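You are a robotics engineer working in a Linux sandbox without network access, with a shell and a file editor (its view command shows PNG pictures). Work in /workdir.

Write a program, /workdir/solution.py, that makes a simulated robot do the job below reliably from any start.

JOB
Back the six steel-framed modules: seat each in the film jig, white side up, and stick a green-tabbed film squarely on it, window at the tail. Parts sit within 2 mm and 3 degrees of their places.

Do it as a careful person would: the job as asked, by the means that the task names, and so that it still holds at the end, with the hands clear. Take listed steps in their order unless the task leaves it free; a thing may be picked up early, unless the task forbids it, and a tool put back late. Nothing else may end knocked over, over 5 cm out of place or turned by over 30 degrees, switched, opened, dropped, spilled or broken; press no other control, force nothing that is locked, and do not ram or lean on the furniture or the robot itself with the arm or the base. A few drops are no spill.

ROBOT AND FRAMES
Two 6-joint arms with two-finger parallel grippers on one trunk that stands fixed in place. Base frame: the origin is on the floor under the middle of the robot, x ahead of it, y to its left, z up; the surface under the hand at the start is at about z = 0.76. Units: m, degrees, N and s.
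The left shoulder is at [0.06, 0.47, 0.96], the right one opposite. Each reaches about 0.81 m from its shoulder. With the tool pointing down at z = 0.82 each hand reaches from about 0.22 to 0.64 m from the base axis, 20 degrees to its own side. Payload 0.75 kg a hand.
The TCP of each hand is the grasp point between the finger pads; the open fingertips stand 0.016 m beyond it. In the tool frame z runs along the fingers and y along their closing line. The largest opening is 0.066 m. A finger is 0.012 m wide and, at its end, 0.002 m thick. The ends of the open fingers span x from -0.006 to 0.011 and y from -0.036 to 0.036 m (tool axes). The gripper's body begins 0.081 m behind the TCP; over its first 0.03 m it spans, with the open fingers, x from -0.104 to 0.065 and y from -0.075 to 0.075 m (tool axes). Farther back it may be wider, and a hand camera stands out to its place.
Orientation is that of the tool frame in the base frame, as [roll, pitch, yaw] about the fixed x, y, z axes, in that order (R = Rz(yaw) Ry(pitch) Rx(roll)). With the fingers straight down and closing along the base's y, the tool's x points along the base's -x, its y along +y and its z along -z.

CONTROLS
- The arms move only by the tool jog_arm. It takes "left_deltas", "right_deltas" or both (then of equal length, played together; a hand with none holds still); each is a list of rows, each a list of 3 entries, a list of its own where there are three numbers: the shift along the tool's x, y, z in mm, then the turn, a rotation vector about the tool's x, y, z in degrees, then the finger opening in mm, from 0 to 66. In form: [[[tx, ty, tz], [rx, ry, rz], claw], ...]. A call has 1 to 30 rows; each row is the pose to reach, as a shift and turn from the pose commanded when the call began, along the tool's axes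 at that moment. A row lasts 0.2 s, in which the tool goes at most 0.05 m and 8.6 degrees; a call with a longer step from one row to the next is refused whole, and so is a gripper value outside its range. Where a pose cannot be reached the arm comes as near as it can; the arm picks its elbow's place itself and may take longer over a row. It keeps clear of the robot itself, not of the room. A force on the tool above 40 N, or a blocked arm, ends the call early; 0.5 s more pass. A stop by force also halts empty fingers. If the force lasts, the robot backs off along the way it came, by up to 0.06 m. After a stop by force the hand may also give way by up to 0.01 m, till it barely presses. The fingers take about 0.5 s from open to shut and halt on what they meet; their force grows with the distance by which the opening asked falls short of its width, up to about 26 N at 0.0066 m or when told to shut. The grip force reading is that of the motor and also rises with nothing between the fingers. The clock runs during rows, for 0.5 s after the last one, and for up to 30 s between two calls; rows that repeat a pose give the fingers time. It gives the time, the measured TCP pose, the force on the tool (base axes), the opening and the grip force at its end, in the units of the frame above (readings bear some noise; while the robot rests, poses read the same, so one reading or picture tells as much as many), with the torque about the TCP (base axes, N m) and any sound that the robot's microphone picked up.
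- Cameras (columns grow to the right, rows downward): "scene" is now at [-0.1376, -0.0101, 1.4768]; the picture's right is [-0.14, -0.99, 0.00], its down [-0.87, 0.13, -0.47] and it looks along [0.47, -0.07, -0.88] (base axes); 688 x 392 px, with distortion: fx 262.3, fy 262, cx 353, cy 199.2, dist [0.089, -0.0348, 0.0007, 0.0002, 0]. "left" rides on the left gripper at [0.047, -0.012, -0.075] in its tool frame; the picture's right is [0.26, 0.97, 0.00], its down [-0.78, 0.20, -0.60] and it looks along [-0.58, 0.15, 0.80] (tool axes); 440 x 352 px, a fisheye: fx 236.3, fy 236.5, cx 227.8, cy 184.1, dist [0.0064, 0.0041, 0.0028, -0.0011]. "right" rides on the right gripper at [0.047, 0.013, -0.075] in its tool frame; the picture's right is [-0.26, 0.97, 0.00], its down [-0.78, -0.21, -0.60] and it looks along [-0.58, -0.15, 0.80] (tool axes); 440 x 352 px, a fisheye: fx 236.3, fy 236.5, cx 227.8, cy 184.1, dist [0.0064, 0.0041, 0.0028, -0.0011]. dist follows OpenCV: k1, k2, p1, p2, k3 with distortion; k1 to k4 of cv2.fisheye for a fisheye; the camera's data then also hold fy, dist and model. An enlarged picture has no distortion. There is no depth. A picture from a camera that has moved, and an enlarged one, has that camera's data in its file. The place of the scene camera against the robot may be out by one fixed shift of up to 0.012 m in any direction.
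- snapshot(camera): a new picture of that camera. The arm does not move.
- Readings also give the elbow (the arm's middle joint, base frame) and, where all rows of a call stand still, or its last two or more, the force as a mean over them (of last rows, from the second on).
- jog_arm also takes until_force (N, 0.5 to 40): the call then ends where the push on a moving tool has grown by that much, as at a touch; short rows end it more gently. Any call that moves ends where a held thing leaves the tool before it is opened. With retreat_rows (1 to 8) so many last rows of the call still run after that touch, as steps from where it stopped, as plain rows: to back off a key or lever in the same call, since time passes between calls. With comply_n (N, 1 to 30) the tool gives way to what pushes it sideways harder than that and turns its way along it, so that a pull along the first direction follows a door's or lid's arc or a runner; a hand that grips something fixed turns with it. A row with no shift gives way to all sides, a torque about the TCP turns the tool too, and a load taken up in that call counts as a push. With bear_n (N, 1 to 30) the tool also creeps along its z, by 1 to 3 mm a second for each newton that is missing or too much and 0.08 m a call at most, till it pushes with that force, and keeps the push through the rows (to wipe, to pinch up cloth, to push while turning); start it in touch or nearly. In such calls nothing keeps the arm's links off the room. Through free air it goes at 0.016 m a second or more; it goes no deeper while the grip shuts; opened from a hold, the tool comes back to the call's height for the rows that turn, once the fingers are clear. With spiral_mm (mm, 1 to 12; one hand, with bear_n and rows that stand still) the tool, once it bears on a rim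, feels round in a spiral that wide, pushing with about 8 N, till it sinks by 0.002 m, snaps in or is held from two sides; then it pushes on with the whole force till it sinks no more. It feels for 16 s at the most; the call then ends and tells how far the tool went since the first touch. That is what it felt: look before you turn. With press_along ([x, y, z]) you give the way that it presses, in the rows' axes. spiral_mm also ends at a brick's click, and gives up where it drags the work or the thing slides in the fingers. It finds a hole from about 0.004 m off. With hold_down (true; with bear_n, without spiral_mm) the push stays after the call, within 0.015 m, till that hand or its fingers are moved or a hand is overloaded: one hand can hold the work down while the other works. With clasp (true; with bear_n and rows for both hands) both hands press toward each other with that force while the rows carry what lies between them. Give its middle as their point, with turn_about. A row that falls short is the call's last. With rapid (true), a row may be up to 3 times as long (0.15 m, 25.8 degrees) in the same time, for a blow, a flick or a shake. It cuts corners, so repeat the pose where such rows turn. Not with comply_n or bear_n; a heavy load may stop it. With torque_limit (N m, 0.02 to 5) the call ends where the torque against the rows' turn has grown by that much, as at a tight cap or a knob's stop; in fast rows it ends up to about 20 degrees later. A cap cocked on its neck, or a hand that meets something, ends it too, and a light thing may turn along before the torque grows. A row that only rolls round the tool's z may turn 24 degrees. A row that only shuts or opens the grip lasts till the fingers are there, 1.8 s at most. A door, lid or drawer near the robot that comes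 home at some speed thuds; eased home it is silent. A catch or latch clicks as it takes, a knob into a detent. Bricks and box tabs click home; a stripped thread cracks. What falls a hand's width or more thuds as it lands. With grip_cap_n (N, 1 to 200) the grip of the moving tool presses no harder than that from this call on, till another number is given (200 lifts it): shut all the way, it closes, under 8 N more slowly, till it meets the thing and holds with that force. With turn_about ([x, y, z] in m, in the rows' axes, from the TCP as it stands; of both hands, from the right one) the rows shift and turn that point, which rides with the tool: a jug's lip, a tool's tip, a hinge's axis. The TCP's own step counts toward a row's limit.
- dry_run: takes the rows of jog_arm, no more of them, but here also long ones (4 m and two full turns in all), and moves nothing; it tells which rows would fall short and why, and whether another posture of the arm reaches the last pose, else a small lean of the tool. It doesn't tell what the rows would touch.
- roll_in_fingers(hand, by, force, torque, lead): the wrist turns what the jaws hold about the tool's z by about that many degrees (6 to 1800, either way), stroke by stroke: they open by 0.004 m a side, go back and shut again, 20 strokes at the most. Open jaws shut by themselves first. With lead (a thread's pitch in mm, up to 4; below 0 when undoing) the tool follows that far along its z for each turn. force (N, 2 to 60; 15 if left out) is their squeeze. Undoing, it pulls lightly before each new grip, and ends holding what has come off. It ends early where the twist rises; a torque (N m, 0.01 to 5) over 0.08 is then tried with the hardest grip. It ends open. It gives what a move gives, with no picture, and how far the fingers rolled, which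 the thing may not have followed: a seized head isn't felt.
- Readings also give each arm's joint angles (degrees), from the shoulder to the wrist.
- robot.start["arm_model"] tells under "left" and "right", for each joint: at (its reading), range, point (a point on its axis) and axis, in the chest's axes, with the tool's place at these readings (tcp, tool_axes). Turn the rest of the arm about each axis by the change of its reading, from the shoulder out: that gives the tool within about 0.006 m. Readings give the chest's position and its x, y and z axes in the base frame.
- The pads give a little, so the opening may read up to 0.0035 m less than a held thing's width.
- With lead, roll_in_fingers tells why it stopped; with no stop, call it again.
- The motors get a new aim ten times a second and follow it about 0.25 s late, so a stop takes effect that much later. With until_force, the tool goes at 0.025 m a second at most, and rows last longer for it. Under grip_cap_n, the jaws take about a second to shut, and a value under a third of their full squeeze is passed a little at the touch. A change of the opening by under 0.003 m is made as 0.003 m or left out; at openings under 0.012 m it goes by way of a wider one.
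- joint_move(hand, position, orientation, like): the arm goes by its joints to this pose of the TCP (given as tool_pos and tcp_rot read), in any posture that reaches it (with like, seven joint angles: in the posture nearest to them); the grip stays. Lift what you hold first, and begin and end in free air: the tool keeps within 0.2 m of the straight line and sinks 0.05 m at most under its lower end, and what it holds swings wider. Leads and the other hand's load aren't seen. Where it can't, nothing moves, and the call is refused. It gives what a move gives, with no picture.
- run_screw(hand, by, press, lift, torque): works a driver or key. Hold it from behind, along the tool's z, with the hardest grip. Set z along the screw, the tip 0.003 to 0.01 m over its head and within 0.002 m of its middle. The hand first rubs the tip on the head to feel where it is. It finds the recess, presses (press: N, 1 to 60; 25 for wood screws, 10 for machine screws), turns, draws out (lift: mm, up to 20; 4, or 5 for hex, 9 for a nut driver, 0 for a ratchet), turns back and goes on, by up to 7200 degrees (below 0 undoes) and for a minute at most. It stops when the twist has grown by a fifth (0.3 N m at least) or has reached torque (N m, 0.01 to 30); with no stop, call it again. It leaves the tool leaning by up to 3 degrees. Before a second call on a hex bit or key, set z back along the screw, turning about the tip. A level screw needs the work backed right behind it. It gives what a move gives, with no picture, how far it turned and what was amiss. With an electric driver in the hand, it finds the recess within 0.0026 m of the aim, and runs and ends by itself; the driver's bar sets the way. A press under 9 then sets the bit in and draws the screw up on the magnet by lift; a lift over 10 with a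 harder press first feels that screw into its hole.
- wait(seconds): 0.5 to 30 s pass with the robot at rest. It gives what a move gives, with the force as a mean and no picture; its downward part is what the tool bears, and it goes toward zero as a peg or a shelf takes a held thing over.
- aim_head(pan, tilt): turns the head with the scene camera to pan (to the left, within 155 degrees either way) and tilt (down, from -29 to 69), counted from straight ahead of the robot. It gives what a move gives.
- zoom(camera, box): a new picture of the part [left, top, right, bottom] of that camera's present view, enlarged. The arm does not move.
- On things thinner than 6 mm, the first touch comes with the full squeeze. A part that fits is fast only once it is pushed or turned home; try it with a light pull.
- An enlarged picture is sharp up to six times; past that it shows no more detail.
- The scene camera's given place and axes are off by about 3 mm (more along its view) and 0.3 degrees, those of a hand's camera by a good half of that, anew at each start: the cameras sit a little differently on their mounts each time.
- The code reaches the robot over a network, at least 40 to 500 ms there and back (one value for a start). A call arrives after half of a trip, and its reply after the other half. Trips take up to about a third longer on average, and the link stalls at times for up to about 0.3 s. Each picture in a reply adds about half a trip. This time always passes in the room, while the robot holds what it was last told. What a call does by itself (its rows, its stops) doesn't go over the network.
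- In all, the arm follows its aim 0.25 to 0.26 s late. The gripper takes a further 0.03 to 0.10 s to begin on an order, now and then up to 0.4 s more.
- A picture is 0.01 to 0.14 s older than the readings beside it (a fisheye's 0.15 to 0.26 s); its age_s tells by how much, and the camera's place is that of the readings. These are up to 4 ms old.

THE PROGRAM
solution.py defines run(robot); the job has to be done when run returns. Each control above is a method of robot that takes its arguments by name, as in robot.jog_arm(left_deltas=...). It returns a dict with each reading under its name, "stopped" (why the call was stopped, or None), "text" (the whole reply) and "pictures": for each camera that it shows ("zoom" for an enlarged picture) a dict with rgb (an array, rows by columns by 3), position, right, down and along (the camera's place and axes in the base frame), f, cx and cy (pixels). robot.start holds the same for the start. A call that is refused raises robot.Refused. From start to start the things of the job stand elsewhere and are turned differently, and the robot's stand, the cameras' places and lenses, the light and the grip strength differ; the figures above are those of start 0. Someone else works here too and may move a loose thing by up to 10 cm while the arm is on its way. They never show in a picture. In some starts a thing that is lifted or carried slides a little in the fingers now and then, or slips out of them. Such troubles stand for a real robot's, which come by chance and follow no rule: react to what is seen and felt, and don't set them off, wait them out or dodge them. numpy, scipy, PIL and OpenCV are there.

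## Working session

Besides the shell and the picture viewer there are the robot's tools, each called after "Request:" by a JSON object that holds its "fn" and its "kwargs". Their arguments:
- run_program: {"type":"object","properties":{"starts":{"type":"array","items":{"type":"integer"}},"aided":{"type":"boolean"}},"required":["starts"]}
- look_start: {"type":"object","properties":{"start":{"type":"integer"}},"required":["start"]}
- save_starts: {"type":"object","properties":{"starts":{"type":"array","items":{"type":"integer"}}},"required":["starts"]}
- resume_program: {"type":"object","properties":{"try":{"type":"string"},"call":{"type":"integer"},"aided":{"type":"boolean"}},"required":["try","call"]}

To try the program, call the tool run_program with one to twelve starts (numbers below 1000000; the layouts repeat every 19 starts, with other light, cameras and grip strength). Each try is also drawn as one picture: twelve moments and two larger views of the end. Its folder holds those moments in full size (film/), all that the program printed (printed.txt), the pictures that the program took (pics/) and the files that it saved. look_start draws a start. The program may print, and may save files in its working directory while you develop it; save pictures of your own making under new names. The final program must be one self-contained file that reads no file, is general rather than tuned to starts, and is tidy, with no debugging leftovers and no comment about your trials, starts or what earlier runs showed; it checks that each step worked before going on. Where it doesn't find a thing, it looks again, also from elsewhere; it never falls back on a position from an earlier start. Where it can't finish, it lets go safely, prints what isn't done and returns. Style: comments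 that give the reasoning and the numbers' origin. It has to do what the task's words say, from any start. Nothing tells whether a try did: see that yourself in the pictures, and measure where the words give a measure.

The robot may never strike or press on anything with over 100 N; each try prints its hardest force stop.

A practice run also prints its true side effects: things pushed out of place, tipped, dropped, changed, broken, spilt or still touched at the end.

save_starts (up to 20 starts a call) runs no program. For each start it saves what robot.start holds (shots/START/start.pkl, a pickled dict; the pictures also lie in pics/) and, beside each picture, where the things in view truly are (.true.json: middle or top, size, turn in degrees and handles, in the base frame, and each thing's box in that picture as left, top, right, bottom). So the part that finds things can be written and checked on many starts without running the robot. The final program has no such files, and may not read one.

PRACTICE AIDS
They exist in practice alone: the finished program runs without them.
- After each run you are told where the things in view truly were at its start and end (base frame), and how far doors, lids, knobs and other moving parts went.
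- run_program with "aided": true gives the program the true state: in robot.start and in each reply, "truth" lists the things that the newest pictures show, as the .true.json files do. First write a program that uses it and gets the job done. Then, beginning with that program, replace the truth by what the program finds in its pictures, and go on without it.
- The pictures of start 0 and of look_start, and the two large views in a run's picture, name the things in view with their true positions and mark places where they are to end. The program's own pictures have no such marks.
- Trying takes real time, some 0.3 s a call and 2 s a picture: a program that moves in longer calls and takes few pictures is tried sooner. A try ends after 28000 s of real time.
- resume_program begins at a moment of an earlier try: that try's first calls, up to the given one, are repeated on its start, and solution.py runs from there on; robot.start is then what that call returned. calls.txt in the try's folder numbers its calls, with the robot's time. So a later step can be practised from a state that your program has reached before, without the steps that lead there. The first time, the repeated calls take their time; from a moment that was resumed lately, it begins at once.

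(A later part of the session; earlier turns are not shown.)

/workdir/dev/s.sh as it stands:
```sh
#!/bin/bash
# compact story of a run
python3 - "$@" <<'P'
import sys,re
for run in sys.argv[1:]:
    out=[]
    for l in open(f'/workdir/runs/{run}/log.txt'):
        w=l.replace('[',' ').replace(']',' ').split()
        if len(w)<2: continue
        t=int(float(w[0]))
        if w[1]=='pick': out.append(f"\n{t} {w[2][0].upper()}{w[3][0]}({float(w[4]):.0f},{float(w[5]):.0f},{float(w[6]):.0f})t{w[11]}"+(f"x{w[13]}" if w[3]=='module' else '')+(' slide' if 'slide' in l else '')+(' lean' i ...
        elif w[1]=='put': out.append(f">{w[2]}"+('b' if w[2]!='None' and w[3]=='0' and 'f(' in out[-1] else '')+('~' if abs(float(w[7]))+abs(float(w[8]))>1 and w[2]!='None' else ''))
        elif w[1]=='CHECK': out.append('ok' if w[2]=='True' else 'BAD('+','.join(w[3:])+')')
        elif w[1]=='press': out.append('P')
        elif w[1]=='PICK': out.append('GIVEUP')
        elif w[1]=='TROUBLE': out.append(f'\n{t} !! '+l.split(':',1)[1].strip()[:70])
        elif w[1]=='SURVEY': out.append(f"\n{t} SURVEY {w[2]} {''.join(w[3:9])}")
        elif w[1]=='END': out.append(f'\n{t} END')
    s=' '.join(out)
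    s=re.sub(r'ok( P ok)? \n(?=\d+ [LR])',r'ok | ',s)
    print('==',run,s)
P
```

Request:
{"fn": "run_program", "kwargs": {"starts": [48,57,58,59,60,61]}}

```text
start 48: the program ran to its end; ended at 998 s after 860 calls; force stops 0; side effects: none; picture: runs/034_start48/film.png
truly, at the start (base frame, m): steel-framed module middle [0.402, 0.363, 0.779], turned -1.0 degrees; green-tabbed film middle [0.376, -0.182, 0.783], turned -84.0 degrees; steel-framed module middle [0.405, 0.279, 0.779], turned 0.0 degrees; green-tabbed film middle [0.424, -0.272, 0.784], turned 0.0 degrees; steel-framed module middle [0.409, 0.196, 0.779], turned 5.0 degrees; green-tabbed film middle [0.366, -0.356, 0.783], turned 171.0 degrees; steel-framed module middle [0.508, 0.379, 0.779], turned -177.0 degrees; green-tabbed film middle [0.506, -0.17, 0.784], turned 161.0 degrees; steel-framed module middle [0.511, 0.296, 0.779], turned 179.0 degrees; green-tabbed film middle [0.54, -0.255, 0.784], turned -3.0 degrees; steel-framed module middle [0.514, 0.212, 0.779], turned -178.0 degrees; green-tabbed film middle [0.477, -0.389, 0.78], turned -45.0 degrees; module holder middle [0.458, 0.287, 0.768], turned -88.0 degrees; gel pick-up stick middle [0.632, 0.155, 0.822], turned 90.0 degrees; fresh backing film middle [0.611, 0.235, 0.761], turned 88.0 degrees; tweezer leaf middle [0.632, 0.022, 0.767], turned to 5.0 degrees (shut 5.0, open 0.0)
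truly, at the end (base frame, m): steel-framed module middle [0.418, 0.082, 0.784], turned 0.0 degrees; green-tabbed film middle [0.407, 0.0, 0.795], turned 0.0 degrees; steel-framed module middle [0.418, -0.006, 0.784], turned 0.0 degrees; green-tabbed film middle [0.515, 0.088, 0.795], turned 0.0 degrees; steel-framed module middle [0.524, -0.006, 0.784], turned 1.0 degrees; green-tabbed film middle [0.408, 0.088, 0.795], turned 1.0 degrees; steel-framed module middle [0.524, -0.094, 0.784], turned 0.0 degrees; green-tabbed film middle [0.407, -0.088, 0.795], turned 0.0 degrees; steel-framed module middle [0.418, -0.094, 0.784], turned 0.0 degrees; green-tabbed film middle [0.514, -0.088, 0.795], turned 0.0 degrees; steel-framed module middle [0.524, 0.082, 0.784], turned 0.0 degrees; green-tabbed film middle [0.515, 0.0, 0.795], turned 0.0 degrees; module holder middle [0.458, 0.287, 0.768], turned -88.0 degrees; spent liner middle [0.5, 0.591, 0.761], its own corners [[0.576, 0.474, 0.762], [0.592, 0.695, 0.763], [0.424, 0.708, 0.76], [0.408, 0.486, 0.765]], 100% lying open; spent liner middle [0.509, 0.579, 0.761], its own corners [[0.508, 0.44, 0.763], [0.644, 0.615, 0.762], [0.51, 0.717, 0.77], [0.375, 0.542, 0.76]], 100% lying open; spent liner middle [0.525, 0.565, 0.76], its own corners [[0.563, 0.431, 0.76], [0.643, 0.639, 0.761], [0.486, 0.699, 0.761], [0.407, 0.492, 0.76]], 100% lying open
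truly, parts that move: tweezer leaf turns from 5 (shut) to 0 (open) degrees: 5 at the start, 5 to 5 on the way, 5 at the end
the film does not get square over its module; looking again
All six modules are seated and backed.

start 57: the program ran to its end; ended at 1548 s after 1303 calls; force stops 0; side effects: none; picture: runs/034_start57/film.png
truly, at the start (base frame, m): steel-framed module middle [0.344, 0.325, 0.779], turned -1.0 degrees; green-tabbed film middle [0.361, -0.214, 0.783], turned -136.0 degrees; steel-framed module middle [0.347, 0.241, 0.779], turned 0.0 degrees; green-tabbed film middle [0.374, -0.322, 0.784], turned 0.0 degrees; steel-framed module middle [0.351, 0.158, 0.779], turned 5.0 degrees; green-tabbed film middle [0.318, -0.408, 0.784], turned -146.0 degrees; steel-framed module middle [0.45, 0.342, 0.779], turned -177.0 degrees; green-tabbed film middle [0.462, -0.259, 0.784], turned 0.0 degrees; steel-framed module middle [0.453, 0.258, 0.779], turned 179.0 degrees; green-tabbed film middle [0.519, -0.352, 0.784], turned 118.0 degrees; steel-framed module middle [0.457, 0.174, 0.779], turned -178.0 degrees; green-tabbed film middle [0.463, -0.463, 0.777], turned -65.0 degrees; module holder middle [0.4, 0.25, 0.768], turned -88.0 degrees; gel pick-up stick middle [0.582, 0.105, 0.822], turned 90.0 degrees; fresh backing film middle [0.561, 0.185, 0.761], turned 88.0 degrees; tweezer leaf middle [0.582, -0.028, 0.767], turned to 5.0 degrees (shut 5.0, open 0.0)
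truly, at the end (base frame, m): steel-framed module middle [0.368, -0.144, 0.784], turned 0.0 degrees; green-tabbed film middle [0.358, -0.05, 0.795], turned 0.0 degrees; steel-framed module middle [0.474, -0.144, 0.784], turned -1.0 degrees; green-tabbed film middle [0.464, -0.051, 0.795], turned 0.0 degrees; steel-framed module middle [0.474, -0.056, 0.784], turned 0.0 degrees; green-tabbed film middle [0.358, 0.037, 0.795], turned 0.0 degrees; steel-framed module middle [0.368, 0.032, 0.784], turned 0.0 degrees; green-tabbed film middle [0.464, 0.037, 0.795], turned 1.0 degrees; steel-framed module middle [0.368, -0.056, 0.784], turned 0.0 degrees; green-tabbed film middle [0.358, -0.137, 0.795], turned 0.0 degrees; steel-framed module middle [0.474, 0.032, 0.784], turned 1.0 degrees; green-tabbed film middle [0.464, -0.137, 0.795], turned 0.0 degrees; spent liner middle [0.45, 0.541, 0.761], its own corners [[0.526, 0.424, 0.762], [0.542, 0.645, 0.763], [0.374, 0.657, 0.76], [0.358, 0.436, 0.765]], 100% lying open; spent liner middle [0.459, 0.529, 0.761], its own corners [[0.458, 0.389, 0.763], [0.594, 0.565, 0.762], [0.461, 0.667, 0.77], [0.325, 0.492, 0.76]], 100% lying open; spent liner middle [0.475, 0.515, 0.76], its own corners [[0.514, 0.381, 0.76], [0.593, 0.588, 0.761], [0.436, 0.649, 0.761], [0.357, 0.441, 0.76]], 100% lying open; module holder middle [0.4, 0.25, 0.768], turned -88.0 degrees
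truly, parts that move: tweezer leaf turns from 5 (shut) to 0 (open) degrees: 5 at the start, 5 to 5 on the way, 5 at the end
the film does not get square over its module; looking again
the film does not get square over its module; looking again
the film does not get square over its module; looking again
the film does not get square over its module; looking again
All six modules are seated and backed.

start 58: the program ran to its end; ended at 1210 s after 1195 calls; force stops 0; side effects: none; picture: runs/034_start58/film.png
truly, at the start (base frame, m): steel-framed module middle [0.346, 0.277, 0.779], turned -4.0 degrees; green-tabbed film middle [0.362, -0.287, 0.784], turned -106.0 degrees; steel-framed module middle [0.346, 0.193, 0.779], turned -2.0 degrees; green-tabbed film middle [0.374, -0.372, 0.784], turned 0.0 degrees; steel-framed module middle [0.346, 0.11, 0.779], turned 2.0 degrees; green-tabbed film middle [0.315, -0.488, 0.783], turned 10.0 degrees; steel-framed module middle [0.453, 0.289, 0.779], turned -180.0 degrees; green-tabbed film middle [0.462, -0.309, 0.784], turned 0.0 degrees; steel-framed module middle [0.452, 0.205, 0.779], turned 176.0 degrees; green-tabbed film middle [0.462, -0.372, 0.784], turned 0.0 degrees; steel-framed module middle [0.452, 0.121, 0.779], turned 179.0 degrees; green-tabbed film middle [0.462, -0.435, 0.784], turned 0.0 degrees; module holder middle [0.399, 0.199, 0.768], turned -90.0 degrees; tweezer leaf middle [0.582, -0.078, 0.767], turned to 5.0 degrees (shut 5.0, open 0.0); plastic tweezers middle [0.582, -0.072, 0.762], turned 90.0 degrees; fresh backing film middle [0.592, -0.457, 0.761], turned 93.0 degrees
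truly, at the end (base frame, m): steel-framed module middle [0.368, -0.018, 0.784], turned 0.0 degrees; green-tabbed film middle [0.357, -0.188, 0.795], turned 0.0 degrees; steel-framed module middle [0.368, -0.194, 0.784], turned 0.0 degrees; green-tabbed film middle [0.357, -0.1, 0.795], turned 0.0 degrees; steel-framed module middle [0.474, -0.106, 0.784], turned 0.0 degrees; green-tabbed film middle [0.358, -0.013, 0.795], turned 0.0 degrees; steel-framed module middle [0.474, -0.018, 0.784], turned 0.0 degrees; green-tabbed film middle [0.465, -0.1, 0.795], turned 0.0 degrees; steel-framed module middle [0.474, -0.194, 0.784], turned 0.0 degrees; green-tabbed film middle [0.464, -0.188, 0.795], turned 0.0 degrees; steel-framed module middle [0.368, -0.106, 0.784], turned 0.0 degrees; green-tabbed film middle [0.464, -0.013, 0.795], turned 0.0 degrees; spent liner middle [0.45, 0.491, 0.761], its own corners [[0.526, 0.374, 0.762], [0.542, 0.595, 0.763], [0.374, 0.607, 0.76], [0.358, 0.386, 0.765]], 100% lying open; spent liner middle [0.459, 0.479, 0.761], its own corners [[0.458, 0.339, 0.763], [0.594, 0.515, 0.762], [0.461, 0.617, 0.77], [0.325, 0.442, 0.76]], 100% lying open; spent liner middle [0.475, 0.465, 0.76], its own corners [[0.514, 0.331, 0.76], [0.593, 0.538, 0.761], [0.436, 0.599, 0.761], [0.357, 0.391, 0.76]], 100% lying open; module holder middle [0.399, 0.199, 0.768], turned -90.0 degrees
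truly, parts that move: tweezer leaf turns from 5 (shut) to 0 (open) degrees: 5 at the start, 5 to 5 on the way, 5 at the end
the module in nest 6 does not seem to be seated; looking again
the film does not get square over its module; looking again
the film does not get square over its module; looking again
All six modules are seated and backed.

start 59: the program ran to its end; ended at 704 s after 570 calls; force stops 0; side effects: none; picture: runs/034_start59/film.png
truly, at the start (base frame, m): steel-framed module middle [0.512, 0.331, 0.779], turned -5.0 degrees; green-tabbed film middle [0.524, -0.259, 0.784], turned 0.0 degrees; steel-framed module middle [0.51, 0.247, 0.779], turned -4.0 degrees; green-tabbed film middle [0.524, -0.322, 0.784], turned 0.0 degrees; steel-framed module middle [0.508, 0.164, 0.779], turned 1.0 degrees; green-tabbed film middle [0.509, -0.47, 0.769], turned -46.0 degrees; steel-framed module middle [0.619, 0.341, 0.779], turned 179.0 degrees; green-tabbed film middle [0.612, -0.259, 0.784], turned 0.0 degrees; steel-framed module middle [0.617, 0.257, 0.779], turned 175.0 degrees; green-tabbed film middle [0.612, -0.322, 0.784], turned 0.0 degrees; steel-framed module middle [0.615, 0.173, 0.779], turned 178.0 degrees; green-tabbed film middle [0.611, -0.44, 0.779], turned -91.0 degrees; module holder middle [0.564, 0.252, 0.768], turned -92.0 degrees
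truly, at the end (base frame, m): steel-framed module middle [0.51, 0.317, 0.779], turned -5.0 degrees; green-tabbed film middle [0.524, -0.259, 0.784], turned 0.0 degrees; steel-framed module middle [0.511, 0.253, 0.779], turned -5.0 degrees; green-tabbed film middle [0.524, -0.322, 0.784], turned 0.0 degrees; steel-framed module middle [0.624, 0.032, 0.784], turned 0.0 degrees; green-tabbed film middle [0.509, -0.47, 0.769], turned -46.0 degrees; steel-framed module middle [0.619, 0.341, 0.779], turned 179.0 degrees; green-tabbed film middle [0.612, -0.259, 0.784], turned 0.0 degrees; steel-framed module middle [0.617, 0.257, 0.779], turned 175.0 degrees; green-tabbed film middle [0.612, -0.322, 0.784], turned 0.0 degrees; steel-framed module middle [0.615, 0.173, 0.779], turned 178.0 degrees; green-tabbed film middle [0.611, -0.44, 0.779], turned -91.0 degrees; spent liner middle [0.6, 0.541, 0.761], its own corners [[0.676, 0.424, 0.762], [0.692, 0.646, 0.763], [0.524, 0.658, 0.76], [0.508, 0.436, 0.765]], 100% lying open; spent liner middle [0.609, 0.529, 0.761], its own corners [[0.608, 0.39, 0.763], [0.744, 0.565, 0.762], [0.61, 0.667, 0.77], [0.475, 0.492, 0.76]], 100% lying open; module holder middle [0.564, 0.252, 0.768], turned -92.0 degrees; spent liner middle [0.625, 0.515, 0.76], its own corners [[0.663, 0.382, 0.76], [0.743, 0.589, 0.761], [0.586, 0.649, 0.761], [0.507, 0.442, 0.76]], 100% lying open
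truly, parts that move: tweezer leaf turns from 5 (shut) to 0 (open) degrees: 5 at the start, 5 to 5 on the way, 5 at the end
the module is not in the fingers as it should be; looking again
the module is not in the fingers as it should be; looking again
the module is not in the fingers as it should be; looking again
the module is not in the fingers as it should be; looking again
the module is not in the fingers as it should be; looking again
the module is not in the fingers as it should be; looking again
the module is not in the fingers as it should be; looking again
the module is not in the fingers as it should be; looking again
the module is not in the fingers as it should be; looking again
the module is not in the fingers as it should be; looking again
the module is not in the fingers as it should be; looking again
the module is not in the fingers as it should be; looking again
Not done: nest 1 has no module, nest 2 has no module, nest 3 has no module, nest 4 has no module, nest 5 has no module, nest 6 has no film

start 60: the program ran to its end; ended at 1038 s after 818 calls; force stops 0; side effects: none; picture: runs/034_start60/film.png
truly, at the start (base frame, m): steel-framed module middle [0.295, 0.414, 0.779], turned -2.0 degrees; green-tabbed film middle [0.274, -0.124, 0.783], turned -169.0 degrees; steel-framed module middle [0.298, 0.331, 0.779], turned 0.0 degrees; green-tabbed film middle [0.287, -0.258, 0.784], turned -12.0 degrees; steel-framed module middle [0.3, 0.248, 0.779], turned 4.0 degrees; green-tabbed film middle [0.277, -0.345, 0.783], turned 175.0 degrees; steel-framed module middle [0.401, 0.43, 0.779], turned -178.0 degrees; green-tabbed film middle [0.412, -0.159, 0.784], turned 0.0 degrees; steel-framed module middle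 [0.404, 0.347, 0.779], turned 178.0 degrees; green-tabbed film middle [0.412, -0.222, 0.784], turned 0.0 degrees; steel-framed module middle [0.406, 0.262, 0.779], turned -179.0 degrees; green-tabbed film middle [0.4, -0.33, 0.782], turned 5.0 degrees; gel pick-up stick middle [0.532, 0.205, 0.822], turned 90.0 degrees; module holder middle [0.351, 0.339, 0.768], turned -88.0 degrees; fresh backing film middle [0.511, 0.285, 0.761], turned 88.0 degrees; picker stand middle [0.532, 0.205, 0.777], turned 90.0 degrees
truly, at the end (base frame, m): steel-framed module middle [0.318, 0.132, 0.784], turned 0.0 degrees; green-tabbed film middle [0.415, 0.138, 0.795], turned 0.0 degrees; steel-framed module middle [0.318, 0.044, 0.784], turned 0.0 degrees; green-tabbed film middle [0.308, -0.038, 0.795], turned 0.0 degrees; steel-framed module middle [0.318, -0.044, 0.784], turned 0.0 degrees; green-tabbed film middle [0.308, 0.139, 0.795], turned 0.0 degrees; steel-framed module middle [0.424, -0.044, 0.784], turned 0.0 degrees; green-tabbed film middle [0.415, -0.038, 0.795], turned 0.0 degrees; steel-framed module middle [0.424, 0.044, 0.784], turned 0.0 degrees; green-tabbed film middle [0.308, 0.05, 0.795], turned 0.0 degrees; steel-framed module middle [0.424, 0.132, 0.784], turned 0.0 degrees; green-tabbed film middle [0.414, 0.051, 0.795], turned 0.0 degrees; module holder middle [0.351, 0.339, 0.768], turned -88.0 degrees; spent liner middle [0.425, 0.615, 0.76], its own corners [[0.464, 0.481, 0.76], [0.543, 0.688, 0.761], [0.386, 0.749, 0.761], [0.307, 0.541, 0.76]], 100% lying open; spent liner middle [0.409, 0.629, 0.761], its own corners [[0.408, 0.489, 0.763], [0.544, 0.665, 0.762], [0.411, 0.767, 0.77], [0.275, 0.592, 0.76]], 100% lying open; spent liner middle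 [0.4, 0.641, 0.761], its own corners [[0.476, 0.524, 0.762], [0.492, 0.745, 0.763], [0.324, 0.757, 0.76], [0.308, 0.536, 0.765]], 100% lying open
truly, parts that move: tweezer leaf turns from 5 (shut) to 0 (open) degrees: 5 at the start, 5 to 5 on the way, 5 at the end
stopped in row 20 (left hand): the held thing left the tool; the commanded pose is now the measured one; looking again
stopped in row 4 (left hand): the held thing left the tool; the commanded pose is now the measured one; looking again
a film is held fast; looking again
All six modules are seated and backed.

start 61: the program ran to its end; ended at 1060 s after 966 calls; force stops 0; side effects: none; picture: runs/034_start61/film.png
truly, at the start (base frame, m): steel-framed module middle [0.404, 0.363, 0.779], turned -6.0 degrees; green-tabbed film middle [0.389, -0.163, 0.784], turned 95.0 degrees; steel-framed module middle [0.4, 0.28, 0.779], turned -5.0 degrees; green-tabbed film middle [0.424, -0.272, 0.784], turned 0.0 degrees; steel-framed module middle [0.397, 0.197, 0.779], turned 0.0 degrees; green-tabbed film middle [0.368, -0.392, 0.783], turned -26.0 degrees; steel-framed module middle [0.511, 0.371, 0.779], turned 178.0 degrees; green-tabbed film middle [0.512, -0.209, 0.784], turned 0.0 degrees; steel-framed module middle [0.507, 0.288, 0.779], turned 174.0 degrees; green-tabbed film middle [0.512, -0.272, 0.784], turned 0.0 degrees; steel-framed module middle [0.503, 0.204, 0.779], turned 177.0 degrees; green-tabbed film middle [0.49, -0.378, 0.783], turned 27.0 degrees; module holder middle [0.454, 0.284, 0.768], turned -93.0 degrees; gel pick-up stick middle [0.632, 0.155, 0.822], turned 90.0 degrees; fresh backing film middle [0.611, 0.235, 0.761], turned 88.0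 degrees; fresh backing film middle [0.614, 0.307, 0.761], turned 88.0 degrees
truly, at the end (base frame, m): steel-framed module middle [0.418, -0.006, 0.784], turned 0.0 degrees; green-tabbed film middle [0.408, 0.088, 0.795], turned 0.0 degrees; steel-framed module middle [0.418, 0.082, 0.784], turned 0.0 degrees; green-tabbed film middle [0.407, 0.001, 0.795], turned 0.0 degrees; steel-framed module middle [0.524, -0.006, 0.784], turned 0.0 degrees; green-tabbed film middle [0.408, -0.088, 0.795], turned 1.0 degrees; steel-framed module middle [0.418, -0.094, 0.784], turned 0.0 degrees; green-tabbed film middle [0.513, 0.088, 0.795], turned 1.0 degrees; steel-framed module middle [0.524, 0.082, 0.784], turned 0.0 degrees; green-tabbed film middle [0.513, 0.0, 0.795], turned 0.0 degrees; steel-framed module middle [0.524, -0.094, 0.784], turned 0.0 degrees; green-tabbed film middle [0.513, -0.088, 0.795], turned 0.0 degrees; module holder middle [0.454, 0.284, 0.768], turned -93.0 degrees; spent liner middle [0.5, 0.591, 0.761], its own corners [[0.576, 0.474, 0.762], [0.592, 0.695, 0.763], [0.424, 0.707, 0.76], [0.408, 0.486, 0.765]], 100% lying open; spent liner middle [0.509, 0.579, 0.761], its own corners [[0.508, 0.439, 0.763], [0.644, 0.615, 0.762], [0.511, 0.717, 0.77], [0.375, 0.542, 0.76]], 100% lying open; spent liner middle [0.525, 0.565, 0.76], its own corners [[0.564, 0.431, 0.76], [0.643, 0.638, 0.761], [0.486, 0.699, 0.761], [0.407, 0.491, 0.76]], 100% lying open
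truly, parts that move: tweezer leaf turns from 5 (shut) to 0 (open) degrees: 5 at the start, 5 to 5 on the way, 5 at the end
All six modules are seated and backed.
```

```bash
cd /workdir && dev/s.sh 034_start59 && sed -n 1,200p runs/034_start59/log.txt | cut -c1-230 | grep -v "line\|lies" | head -90
```

```text
== 034_start59 
3 SURVEY 12 (0,0,0,0,0,0) 
3 SURVEY 12 (0,0,0,0,0,0) 
54 Lm(495,171,780)t45x1 
75 !! the module is not in the fingers as it should be 
99 SURVEY 12 (0,0,0,0,0,0) 
99 Lm(497,175,779)t20x8 
127 !! the module is not in the fingers as it should be 
150 SURVEY 12 (0,0,0,0,0,0) 
150 Lm(496,175,780)t-20x8 
173 !! the module is not in the fingers as it should be 
193 SURVEY 12 (0,0,0,0,0,0) 
193 Lm(497,255,781)t45x1 
220 !! the module is not in the fingers as it should be 
245 SURVEY 12 (0,0,0,0,0,0) 
245 Lm(495,175,781)t34x5 
271 !! the module is not in the fingers as it should be 
296 SURVEY 12 (0,0,0,0,0,0) 
296 Lm(498,261,781)t20x8 
323 !! the module is not in the fingers as it should be 
347 SURVEY 12 (0,0,0,0,0,0) 
347 Lm(496,176,779)t-30x-1 >5~ ok | 414 Lm(498,261,781)t-20x8 
430 !! the module is not in the fingers as it should be 
450 SURVEY 12 (0,0,0,0,0,1) 
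450 Lm(500,339,781)t45x8 
484 !! the module is not in the fingers as it should be 
509 SURVEY 12 (0,0,0,0,0,1) 
509 Lm(500,339,780)t20x3 
538 !! the module is not in the fingers as it should be 
566 SURVEY 12 (0,0,0,0,0,1) 
566 Lm(499,329,780)t-20x-4 
590 !! the module is not in the fingers as it should be 
608 SURVEY 12 (0,0,0,0,0,1) 
608 Lm(499,330,779)t45x-8 
637 !! the module is not in the fingers as it should be 
662 SURVEY 12 (0,0,0,0,0,1) 
662 Lm(499,330,779)t-20x14 
685 !! the module is not in the fingers as it should be 
703 END
   3.5 LINER True 0.82 [   7.5 -271.9   -7.7    0.    -0.1    0. ]
   3.5 SURVEY 12 (0, 0, 0, 0, 0, 0) spots [12, 48] cpu 4.9 jig [557.5 -48.6 782.    0.    0.   -0.1] tall [array([ 835.9, -721.7,  845. ]), array([ 821.2, -470.1,  845. ]), array([ 762.5, -696. ,  845. ]), array([720.8, 106.4, 845
   3.5       module [630.1 337.5 776.5  -0.    0.2 178.8]
   3.5       module [626.7 252.8 777.4  -0.2   0.5 174.8]
   3.5       module [622.  168.  779.9   0.3   1.3 177.4]
   3.5       module [498.4 338.5 782.3   0.4   0.2  -5. ]
   3.5       module [497.7 255.3 780.3   0.2  -0.2  -3.9]
   3.5       module [495.4 171.4 780.1  -0.1  -0.4   0.6]
   3.5       film [ 604.1 -434.   773.4   -0.    16.2  -90.4]
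   3.5       film [ 609.  -257.6  774.     0.3    0.     0. ]
   3.5       film [ 609.  -320.6  773.9    0.     0.2   -0. ]
   3.5       film [ 521.  -257.5  774.    -0.1   -0.1    0. ]
   3.5       film [ 520.  -320.1  775.     0.2    0.2   -0.1]
   3.5       film [ 498.8 -463.5  767.5   -1.1   -0.1  -46.6]
   3.5 SURVEY 12 (0, 0, 0, 0, 0, 0) spots [12, 48] cpu 10.2 jig [557.5 -48.6 782.    0.    0.   -0.1] tall [array([ 835.9, -721.7,  845. ]), array([ 821.2, -470.1,  845. ]), array([ 762.5, -696. ,  845. ]), array([720.8, 106.4, 84
   3.5       module [630.1 337.5 776.5  -0.    0.2 178.8]
   3.5       module [626.7 252.8 777.4  -0.2   0.5 174.8]
   3.5       module [622.  168.  779.9   0.3   1.3 177.4]
   3.5       module [498.4 338.5 782.3   0.4   0.2  -5. ]
   3.5       module [497.7 255.3 780.3   0.2  -0.2  -3.9]
   3.5       module [495.4 171.4 780.1  -0.1  -0.4   0.6]
   3.5       film [ 604.1 -434.   773.4   -0.    16.2  -90.4]
   3.5       film [ 609.  -257.6  774.     0.3    0.     0. ]
   3.5       film [ 609.  -320.6  773.9    0.     0.2   -0. ]
   3.5       film [ 521.  -257.5  774.    -0.1   -0.1    0. ]
   3.5       film [ 520.  -320.1  775.     0.2    0.2   -0.1]
   3.5       film [ 498.8 -463.5  767.5   -1.1   -0.1  -46.6]
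  25.4       travel left [480.2  10.4 847.4 180.  -20.  -75. ] [-0.7 -0.1  0.6] q [ -44.4   27.7   40.5  -11.4   60.5 -145. ]
  25.4    calibrate left 0.47 [-0.  0.  0. -0.  0. -0.] o007
  25.4     jig True 0.82 3063 tip moved [-4.4  1.5 -5.2] [ 1.9 -2.   0. ] o008
  27.4       travel left [480.2  10.4 867.4 180.  -20.  -75. ] [-0.7  0.2  0.2] q [ -43.1   28.6   37.9  -14.8   63.5 -142.9]
  27.4    calibrate left 0.58 [ 3.5  1.6 -6.6 -0.   0.  -0. ] o009
  27.4     jig True 0.82 3671 tip moved [ 1.6  0.9 -6.9] [-0.  -0.2  0. ] o010
  36.5       travel left [ 298.4  454.3 1023.   176.5    0.  -179.1] [-0.4  0.1  1.4] q [ -4.8 101.  106.6   0.1  84.2  -5. ]
  45.1       travel right [486.4 -98.5 848.  180.    0.  180. ] [-0.  -0.8  0.6] q [41.1 27.8 38.3 -0.2 79.6 41. ]
  45.1    calibrate right 0.88 [-1.4 -0.5 -1.2 -0.   0.  -0. ] o011
  45.1     jig True 0.88 3104 tip moved [-2.  -5.5  0.8] [0.  3.4 1.5] o012
  54.1       travel right [ 296.9 -446.7 1031.3  178.2   -2.8  178.7] [-0.4  1.9  1.2] q [  5.2 101.2 106.8   0.1  84.1   5.1]
  54.9  pick left module [495.4 171.4 780.1  -0.1  -0.4   0.6] tilt 45 x 1  
  65.4       travel left [468.5 171.1 827.6 179.9 -45.4   0.6] [ 0.4 -0.2  2.1] q [-47.2  49.4  95.8  73.7  34.4  68.6]
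  65.4     sight module 0.95 1597 m0.99 off [-9.1 -4.5  3.6  1.   1.4 -1. ] now [493.  169.9 782.2   1.    0.2   0.6] tip moved [ 6.1  3.  -1.6] o013
  67.5     sight module 0.94 1584 m0.99 off [ 0.  -0.3  0.1 -0.4 -0.1 -0. ] now [493.1 169.5 782.3   0.6   0.1   0.6] tip moved [0. 0. 0.] o014
  72.0       grip 45 45.0 0.1 F [-4.5  5.   3.7]
  75.5     held 0.40 456 m0.61 w 45.0 0.1 slip [ -0.1   0.8 -19.9   2.6  -9.5  -1.8] o015
  75.5 TROUBLE <run_path>.Trouble: the module is not in the fingers as it should be
  79.5       travel left [ 481.4  171.   810.6 -179.8  -44.5    0.7] [-0.5  0.  -0.8] q [-46.   46.2  93.9  72.9  32.1  70.4]
  84.6       grip 66.0 66.0 0.1 F [ 2.2 -2.6  0.1]
  99.1       travel left [ 297.   455.4 1021.8  176.8   -0.5 -179. ] [ 0.1 -0.1  0.3] q [ -4.8 101.1 106.9   0.   83.8  -4.7]
  99.9 SURVEY 12 (0, 0, 0, 0, 0, 0) spots [12, 48] cpu 5.0 jig [557.5 -48.6 782.    0.    0.   -0.1] tall [array([ 835.9, -721.7,  845. ]), array([ 821.2, -470.1,  845. ]), array([ 762.5, -696. ,  845. ]), array([720.8, 106.4, 845
  99.9       module [630.2 337.5 776.4  -0.    0.2 178.8]
  99.9       module [626.5 252.7 777.6  -0.1   0.5 174.8]
  99.9       module [621.9 167.9 780.    0.3   1.3 177.4]
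  99.9       module [499.8 339.2 780.8   0.5   0.1  -5. ]
  99.9       module [498.3 255.6 779.6   0.3  -0.2  -3.8]
  99.9       module [497.  175.  779.    0.2  -0.3  -0.6]
  99.9       film [ 606.  -435.1  771.5    0.    16.1  -90.4]
  99.9       film [ 607.6 -257.1  775.3    0.4    0.1    0. ]
  99.9       film [ 608.9 -320.6  774.     0.     0.2   -0. ]
  99.9       film [ 521.2 -257.6  773.8   -0.1   -0.1    0. ]
  99.9       film [ 519.9 -320.1  775.     0.2    0.2   -0.1]
  99.9       film [ 499.  -463.7  767.2   -0.9   -0.1  -46.6]
  99.9  pick left module [497.  175.  779.    0.2  -0.3  -0.6] tilt 20 x 8  
 117.0       travel left [ 489.3  174.9  834.7 -179.8  -20.3   -0.7] [ 1.  -1.2  0.5] q [-38.3  46.8  77.4  15.   44.  132. ]
 117.0     sight module 0.89 1525 m0.96 off [-0.3 -1.4  3.6 -0.1  0.  -0. ] now [496.7 174.2 781.2   0.2  -0.3  -0.6] tip moved [ 0.1  0.5 -1.5] o019
 119.1     sight module 0.91 1537 m0.96 off [ 0.2 -0.5  0.   0.   0.1 -0. ] now [496.9 173.7 781.2   0.2  -0.1  -0.6] tip moved [0. 0. 0.] o020
 123.5       grip 45 45.0 0.1 F [-5.2  4.   3.4]
 127.0     held 0.86 1053 m0.92 w 45.0 0.0 slip [ -1.5  -0.9 -24.   -0.4   0.6  -0. ] o021
 127.0 TROUBLE <run_path>.Trouble: the module is not in the fingers as it should be
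 130.7       travel left [494.  172.7 814.  179.8 -19.8   0.8] [ 0.2 -0.6  1.9] q [-38.1  44.   76.4  14.9  42.5 130.7]
 135.2       grip 66.0 66.0 0.0 F [-4.2  2.2  2.3]
 149.8       travel left [ 296.7  455.5 1020.5  176.8   -0.5 -179. ] [0.  0.  0.6] q [ -4.9 101.  106.8   0.1  83.9  -4.9]
 150.6 SURVEY 12 (0, 0, 0, 0, 0, 0) spots [12, 48] cpu 4.9 jig [557.5 -48.6 782.    0.    0.   -0.1] tall [array([ 835.9, -721.7,  845. ]), array([ 821.2, -470.1,  845. ]), array([ 762.5, -696. ,  845. ]), array([720.8, 106.4, 845
 150.6       module [629.4 337.1 777.2   0.    0.2 178.8]
 150.6       module [626.  252.6 778.1  -0.1   0.5 174.8]
 150.6       module [623.  168.2 779.    0.2   1.4 177.4]
 150.6       module [499.7 339.2 780.8   0.5   0.1  -5. ]
 150.6       module [497.8 255.4 780.2   0.2  -0.2  -3.9]
 150.6       module [495.9 174.6 780.4   0.   -0.3  -0.6]
 150.6       film [ 604.4 -434.1  773.2   -0.    16.2  -90.4]
 150.6       film [ 607.6 -257.1  775.3    0.4    0.1    0. ]
 150.6       film [ 609.  -320.7  773.9   -0.     0.2   -0. ]
 150.6       film [ 521.3 -257.6  773.6   -0.1   -0.1    0. ]
 150.6       film [ 520.  -320.1  774.9    0.2    0.2   -0.1]
 150.6       film [ 499.1 -463.8  767.1   -0.9   -0.1  -46.6]
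 150.6  pick left module [495.9 174.6 780.4   0.   -0.3  -0.6] tilt -20 x 8  
 163.3       travel left [495.7 174.6 838.8 180.   20.3 179.4] [ 1.2 -1.1 -0.1] q [-37.6  46.5  76.1  14.2  44.5 -46.4]
 163.3     sight module 0.87 1489 m0.75 off [-7.8  2.2 -0.9  0.9  0.7 -0.1] now [491.9 175.7 779.9   0.7   0.1  -0.7] tip moved [ 3.5 -1.1  0.6] o025
 165.5     sight module 0.90 1337 m0.83 off [-0.1 -0.3 -0.  -0.2  0.  -0. ] now [491.8 175.4 779.8   0.5   0.1  -0.7] tip moved [0. 0. 0.] o026
 170.2       grip 45 45.0 0.1 F [ 0.3 -1.3  3. ]
 173.4     held 0.87 1011 m0.79 w 45.0 0.1 slip [  1.3  -0.6 -21.1  -0.8  -0.1  -0.1] o027
```

```bash
cd /workdir/runs/034_start59 && python3 -c "
import cv2,numpy as np
a=[cv2.imread(f) for f in ['o007_cal.jpg','o009_cal.jpg','o011_cal.jpg']]
print([x.shape for x in a])
h=min(x.shape[0] for x in a)
b=[cv2.resize(x,None,fx=700/x.shape[1],fy=700/x.shape[1]) for x in a]
h=max(x.shape[0] for x in b)
b=[np.vstack([x,np.zeros((h-x.shape[0],x.shape[1],3),np.uint8)]) for x in b]
cv2.imwrite('/workdir/v/a.png',np.hstack(b))
"; cd /workdir; grep -h calibrate runs/0[23]*/log.txt | awk '{$1="";print}' | cut -c1-70 | sort -k3 -n | head -40
```

```text
[(880, 880, 3), (880, 880, 3), (880, 880, 3)]
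 calibrate right 0.45 [-0. 0. 0. -0. -0. 0.] o006
 calibrate left 0.47 [-0. 0. 0. -0. 0. -0.] o007
 calibrate right 0.48 [-0. 0. 0. -0. -0. 0.] o008
 calibrate left 0.51 [ 0.4 0.3 -4.2 -0. 0. 0. ] o004
 calibrate left 0.56 [ 0.5 1.5 -2.7 -0. -0. 0. ] o005
 calibrate left 0.58 [ 3.5 1.6 -6.6 -0. 0. -0. ] o009
 calibrate left 0.59 [ 2. 0.8 -4.6 -0. 0. 0. ] o004
 calibrate right 0.59 [ 0.6 1.9 0.8 -0. -0. -0. ] o010
 calibrate left 0.61 [ 1.9 0.4 -1.3 -0. -0. 0.1] o007
 calibrate right 0.61 [ 2.3 -1.1 -1.1 0. -0. 0. ] o006
 calibrate right 0.63 [-0.4 -1.1 -1.5 -0. 0. 0. ] o007
 calibrate left 0.69 [ 0.4 0.2 -3.1 0. 0. -0.1] o004
 calibrate right 0.73 [ 1.5 -0.7 2.3 -0. 0. 0. ] o006
 calibrate right 0.73 [-0.2 -1.2 0.9 -0. 0. -0. ] o006
 calibrate right 0.73 [-0.7 -1. -4. -0. 0. 0. ] o006
 calibrate left 0.74 [ 1.9 -0.6 -1.9 -0. -0. 0.1] o004
 calibrate right 0.74 [-1.2 -0.5 1.5 -0. 0. -0. ] o006
 calibrate left 0.75 [ 0.1 -0.1 -4.2 -0. -0. -0. ] o004
 calibrate left 0.75 [ 0.5 2.1 -1.5 -0. 0. -0. ] o007
 calibrate left 0.75 [ 3. 2.4 1.3 0. 0. -0. ] o004
 calibrate right 0.75 [-0.9 -1.2 -1.8 -0. -0. 0. ] o009
 calibrate left 0.76 [ 0.5 0.3 4.5 -0. -0. -0. ] o004
 calibrate right 0.76 [-0.6 1.8 -0.3 -0. -0. 0.1] o007
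 calibrate right 0.76 [-3.6 -0.6 -0.4 0. -0. 0. ] o006
 calibrate right 0.77 [ 1.5 -0.3 1. -0. 0. -0. ] o006
 calibrate right 0.77 [ 1.5 -0.3 1. -0. 0. -0. ] o006
 calibrate left 0.79 [ 0.3 0.2 -3.3 0. 0. -0.1] o004
 calibrate left 0.79 [ 1.2 -0.4 0.4 -0. -0. 0. ] o007
 calibrate left 0.79 [ 1.5 0.7 -0.2 -0. 0. -0.1] o004
 calibrate left 0.79 [-0.3 -0.3 0.9 -0. -0. 0. ] o004
 calibrate right 0.79 [ 1.5 -0.3 -6.6 -0. 0. -0. ] o009
 calibrate right 0.79 [ 1.6 -2.1 -1.2 -0. 0. -0. ] o009
 calibrate right 0.79 [-0.4 -0.6 -4.1 -0. -0. 0. ] o006
 calibrate left 0.80 [-0.2 -0. 1.2 0. 0. -0.1] o005
 calibrate right 0.80 [ 1.6 -2.1 -1.1 -0. 0. -0. ] o009
 calibrate right 0.80 [ 2.1 0. -0.3 0. 0. 0. ] o009
 calibrate left 0.81 [ 1.6 -0.5 0.8 -0. 0. -0.1] o004
 calibrate right 0.81 [ 0.7 1.6 -1.2 -0. 0. 0. ] o006
 calibrate right 0.81 [-0.5 -1.4 1.7 -0. 0. 0. ] o006
 calibrate right 0.82 [-1.9 -0. 1.8 -0. 0. -0. ] o006
```

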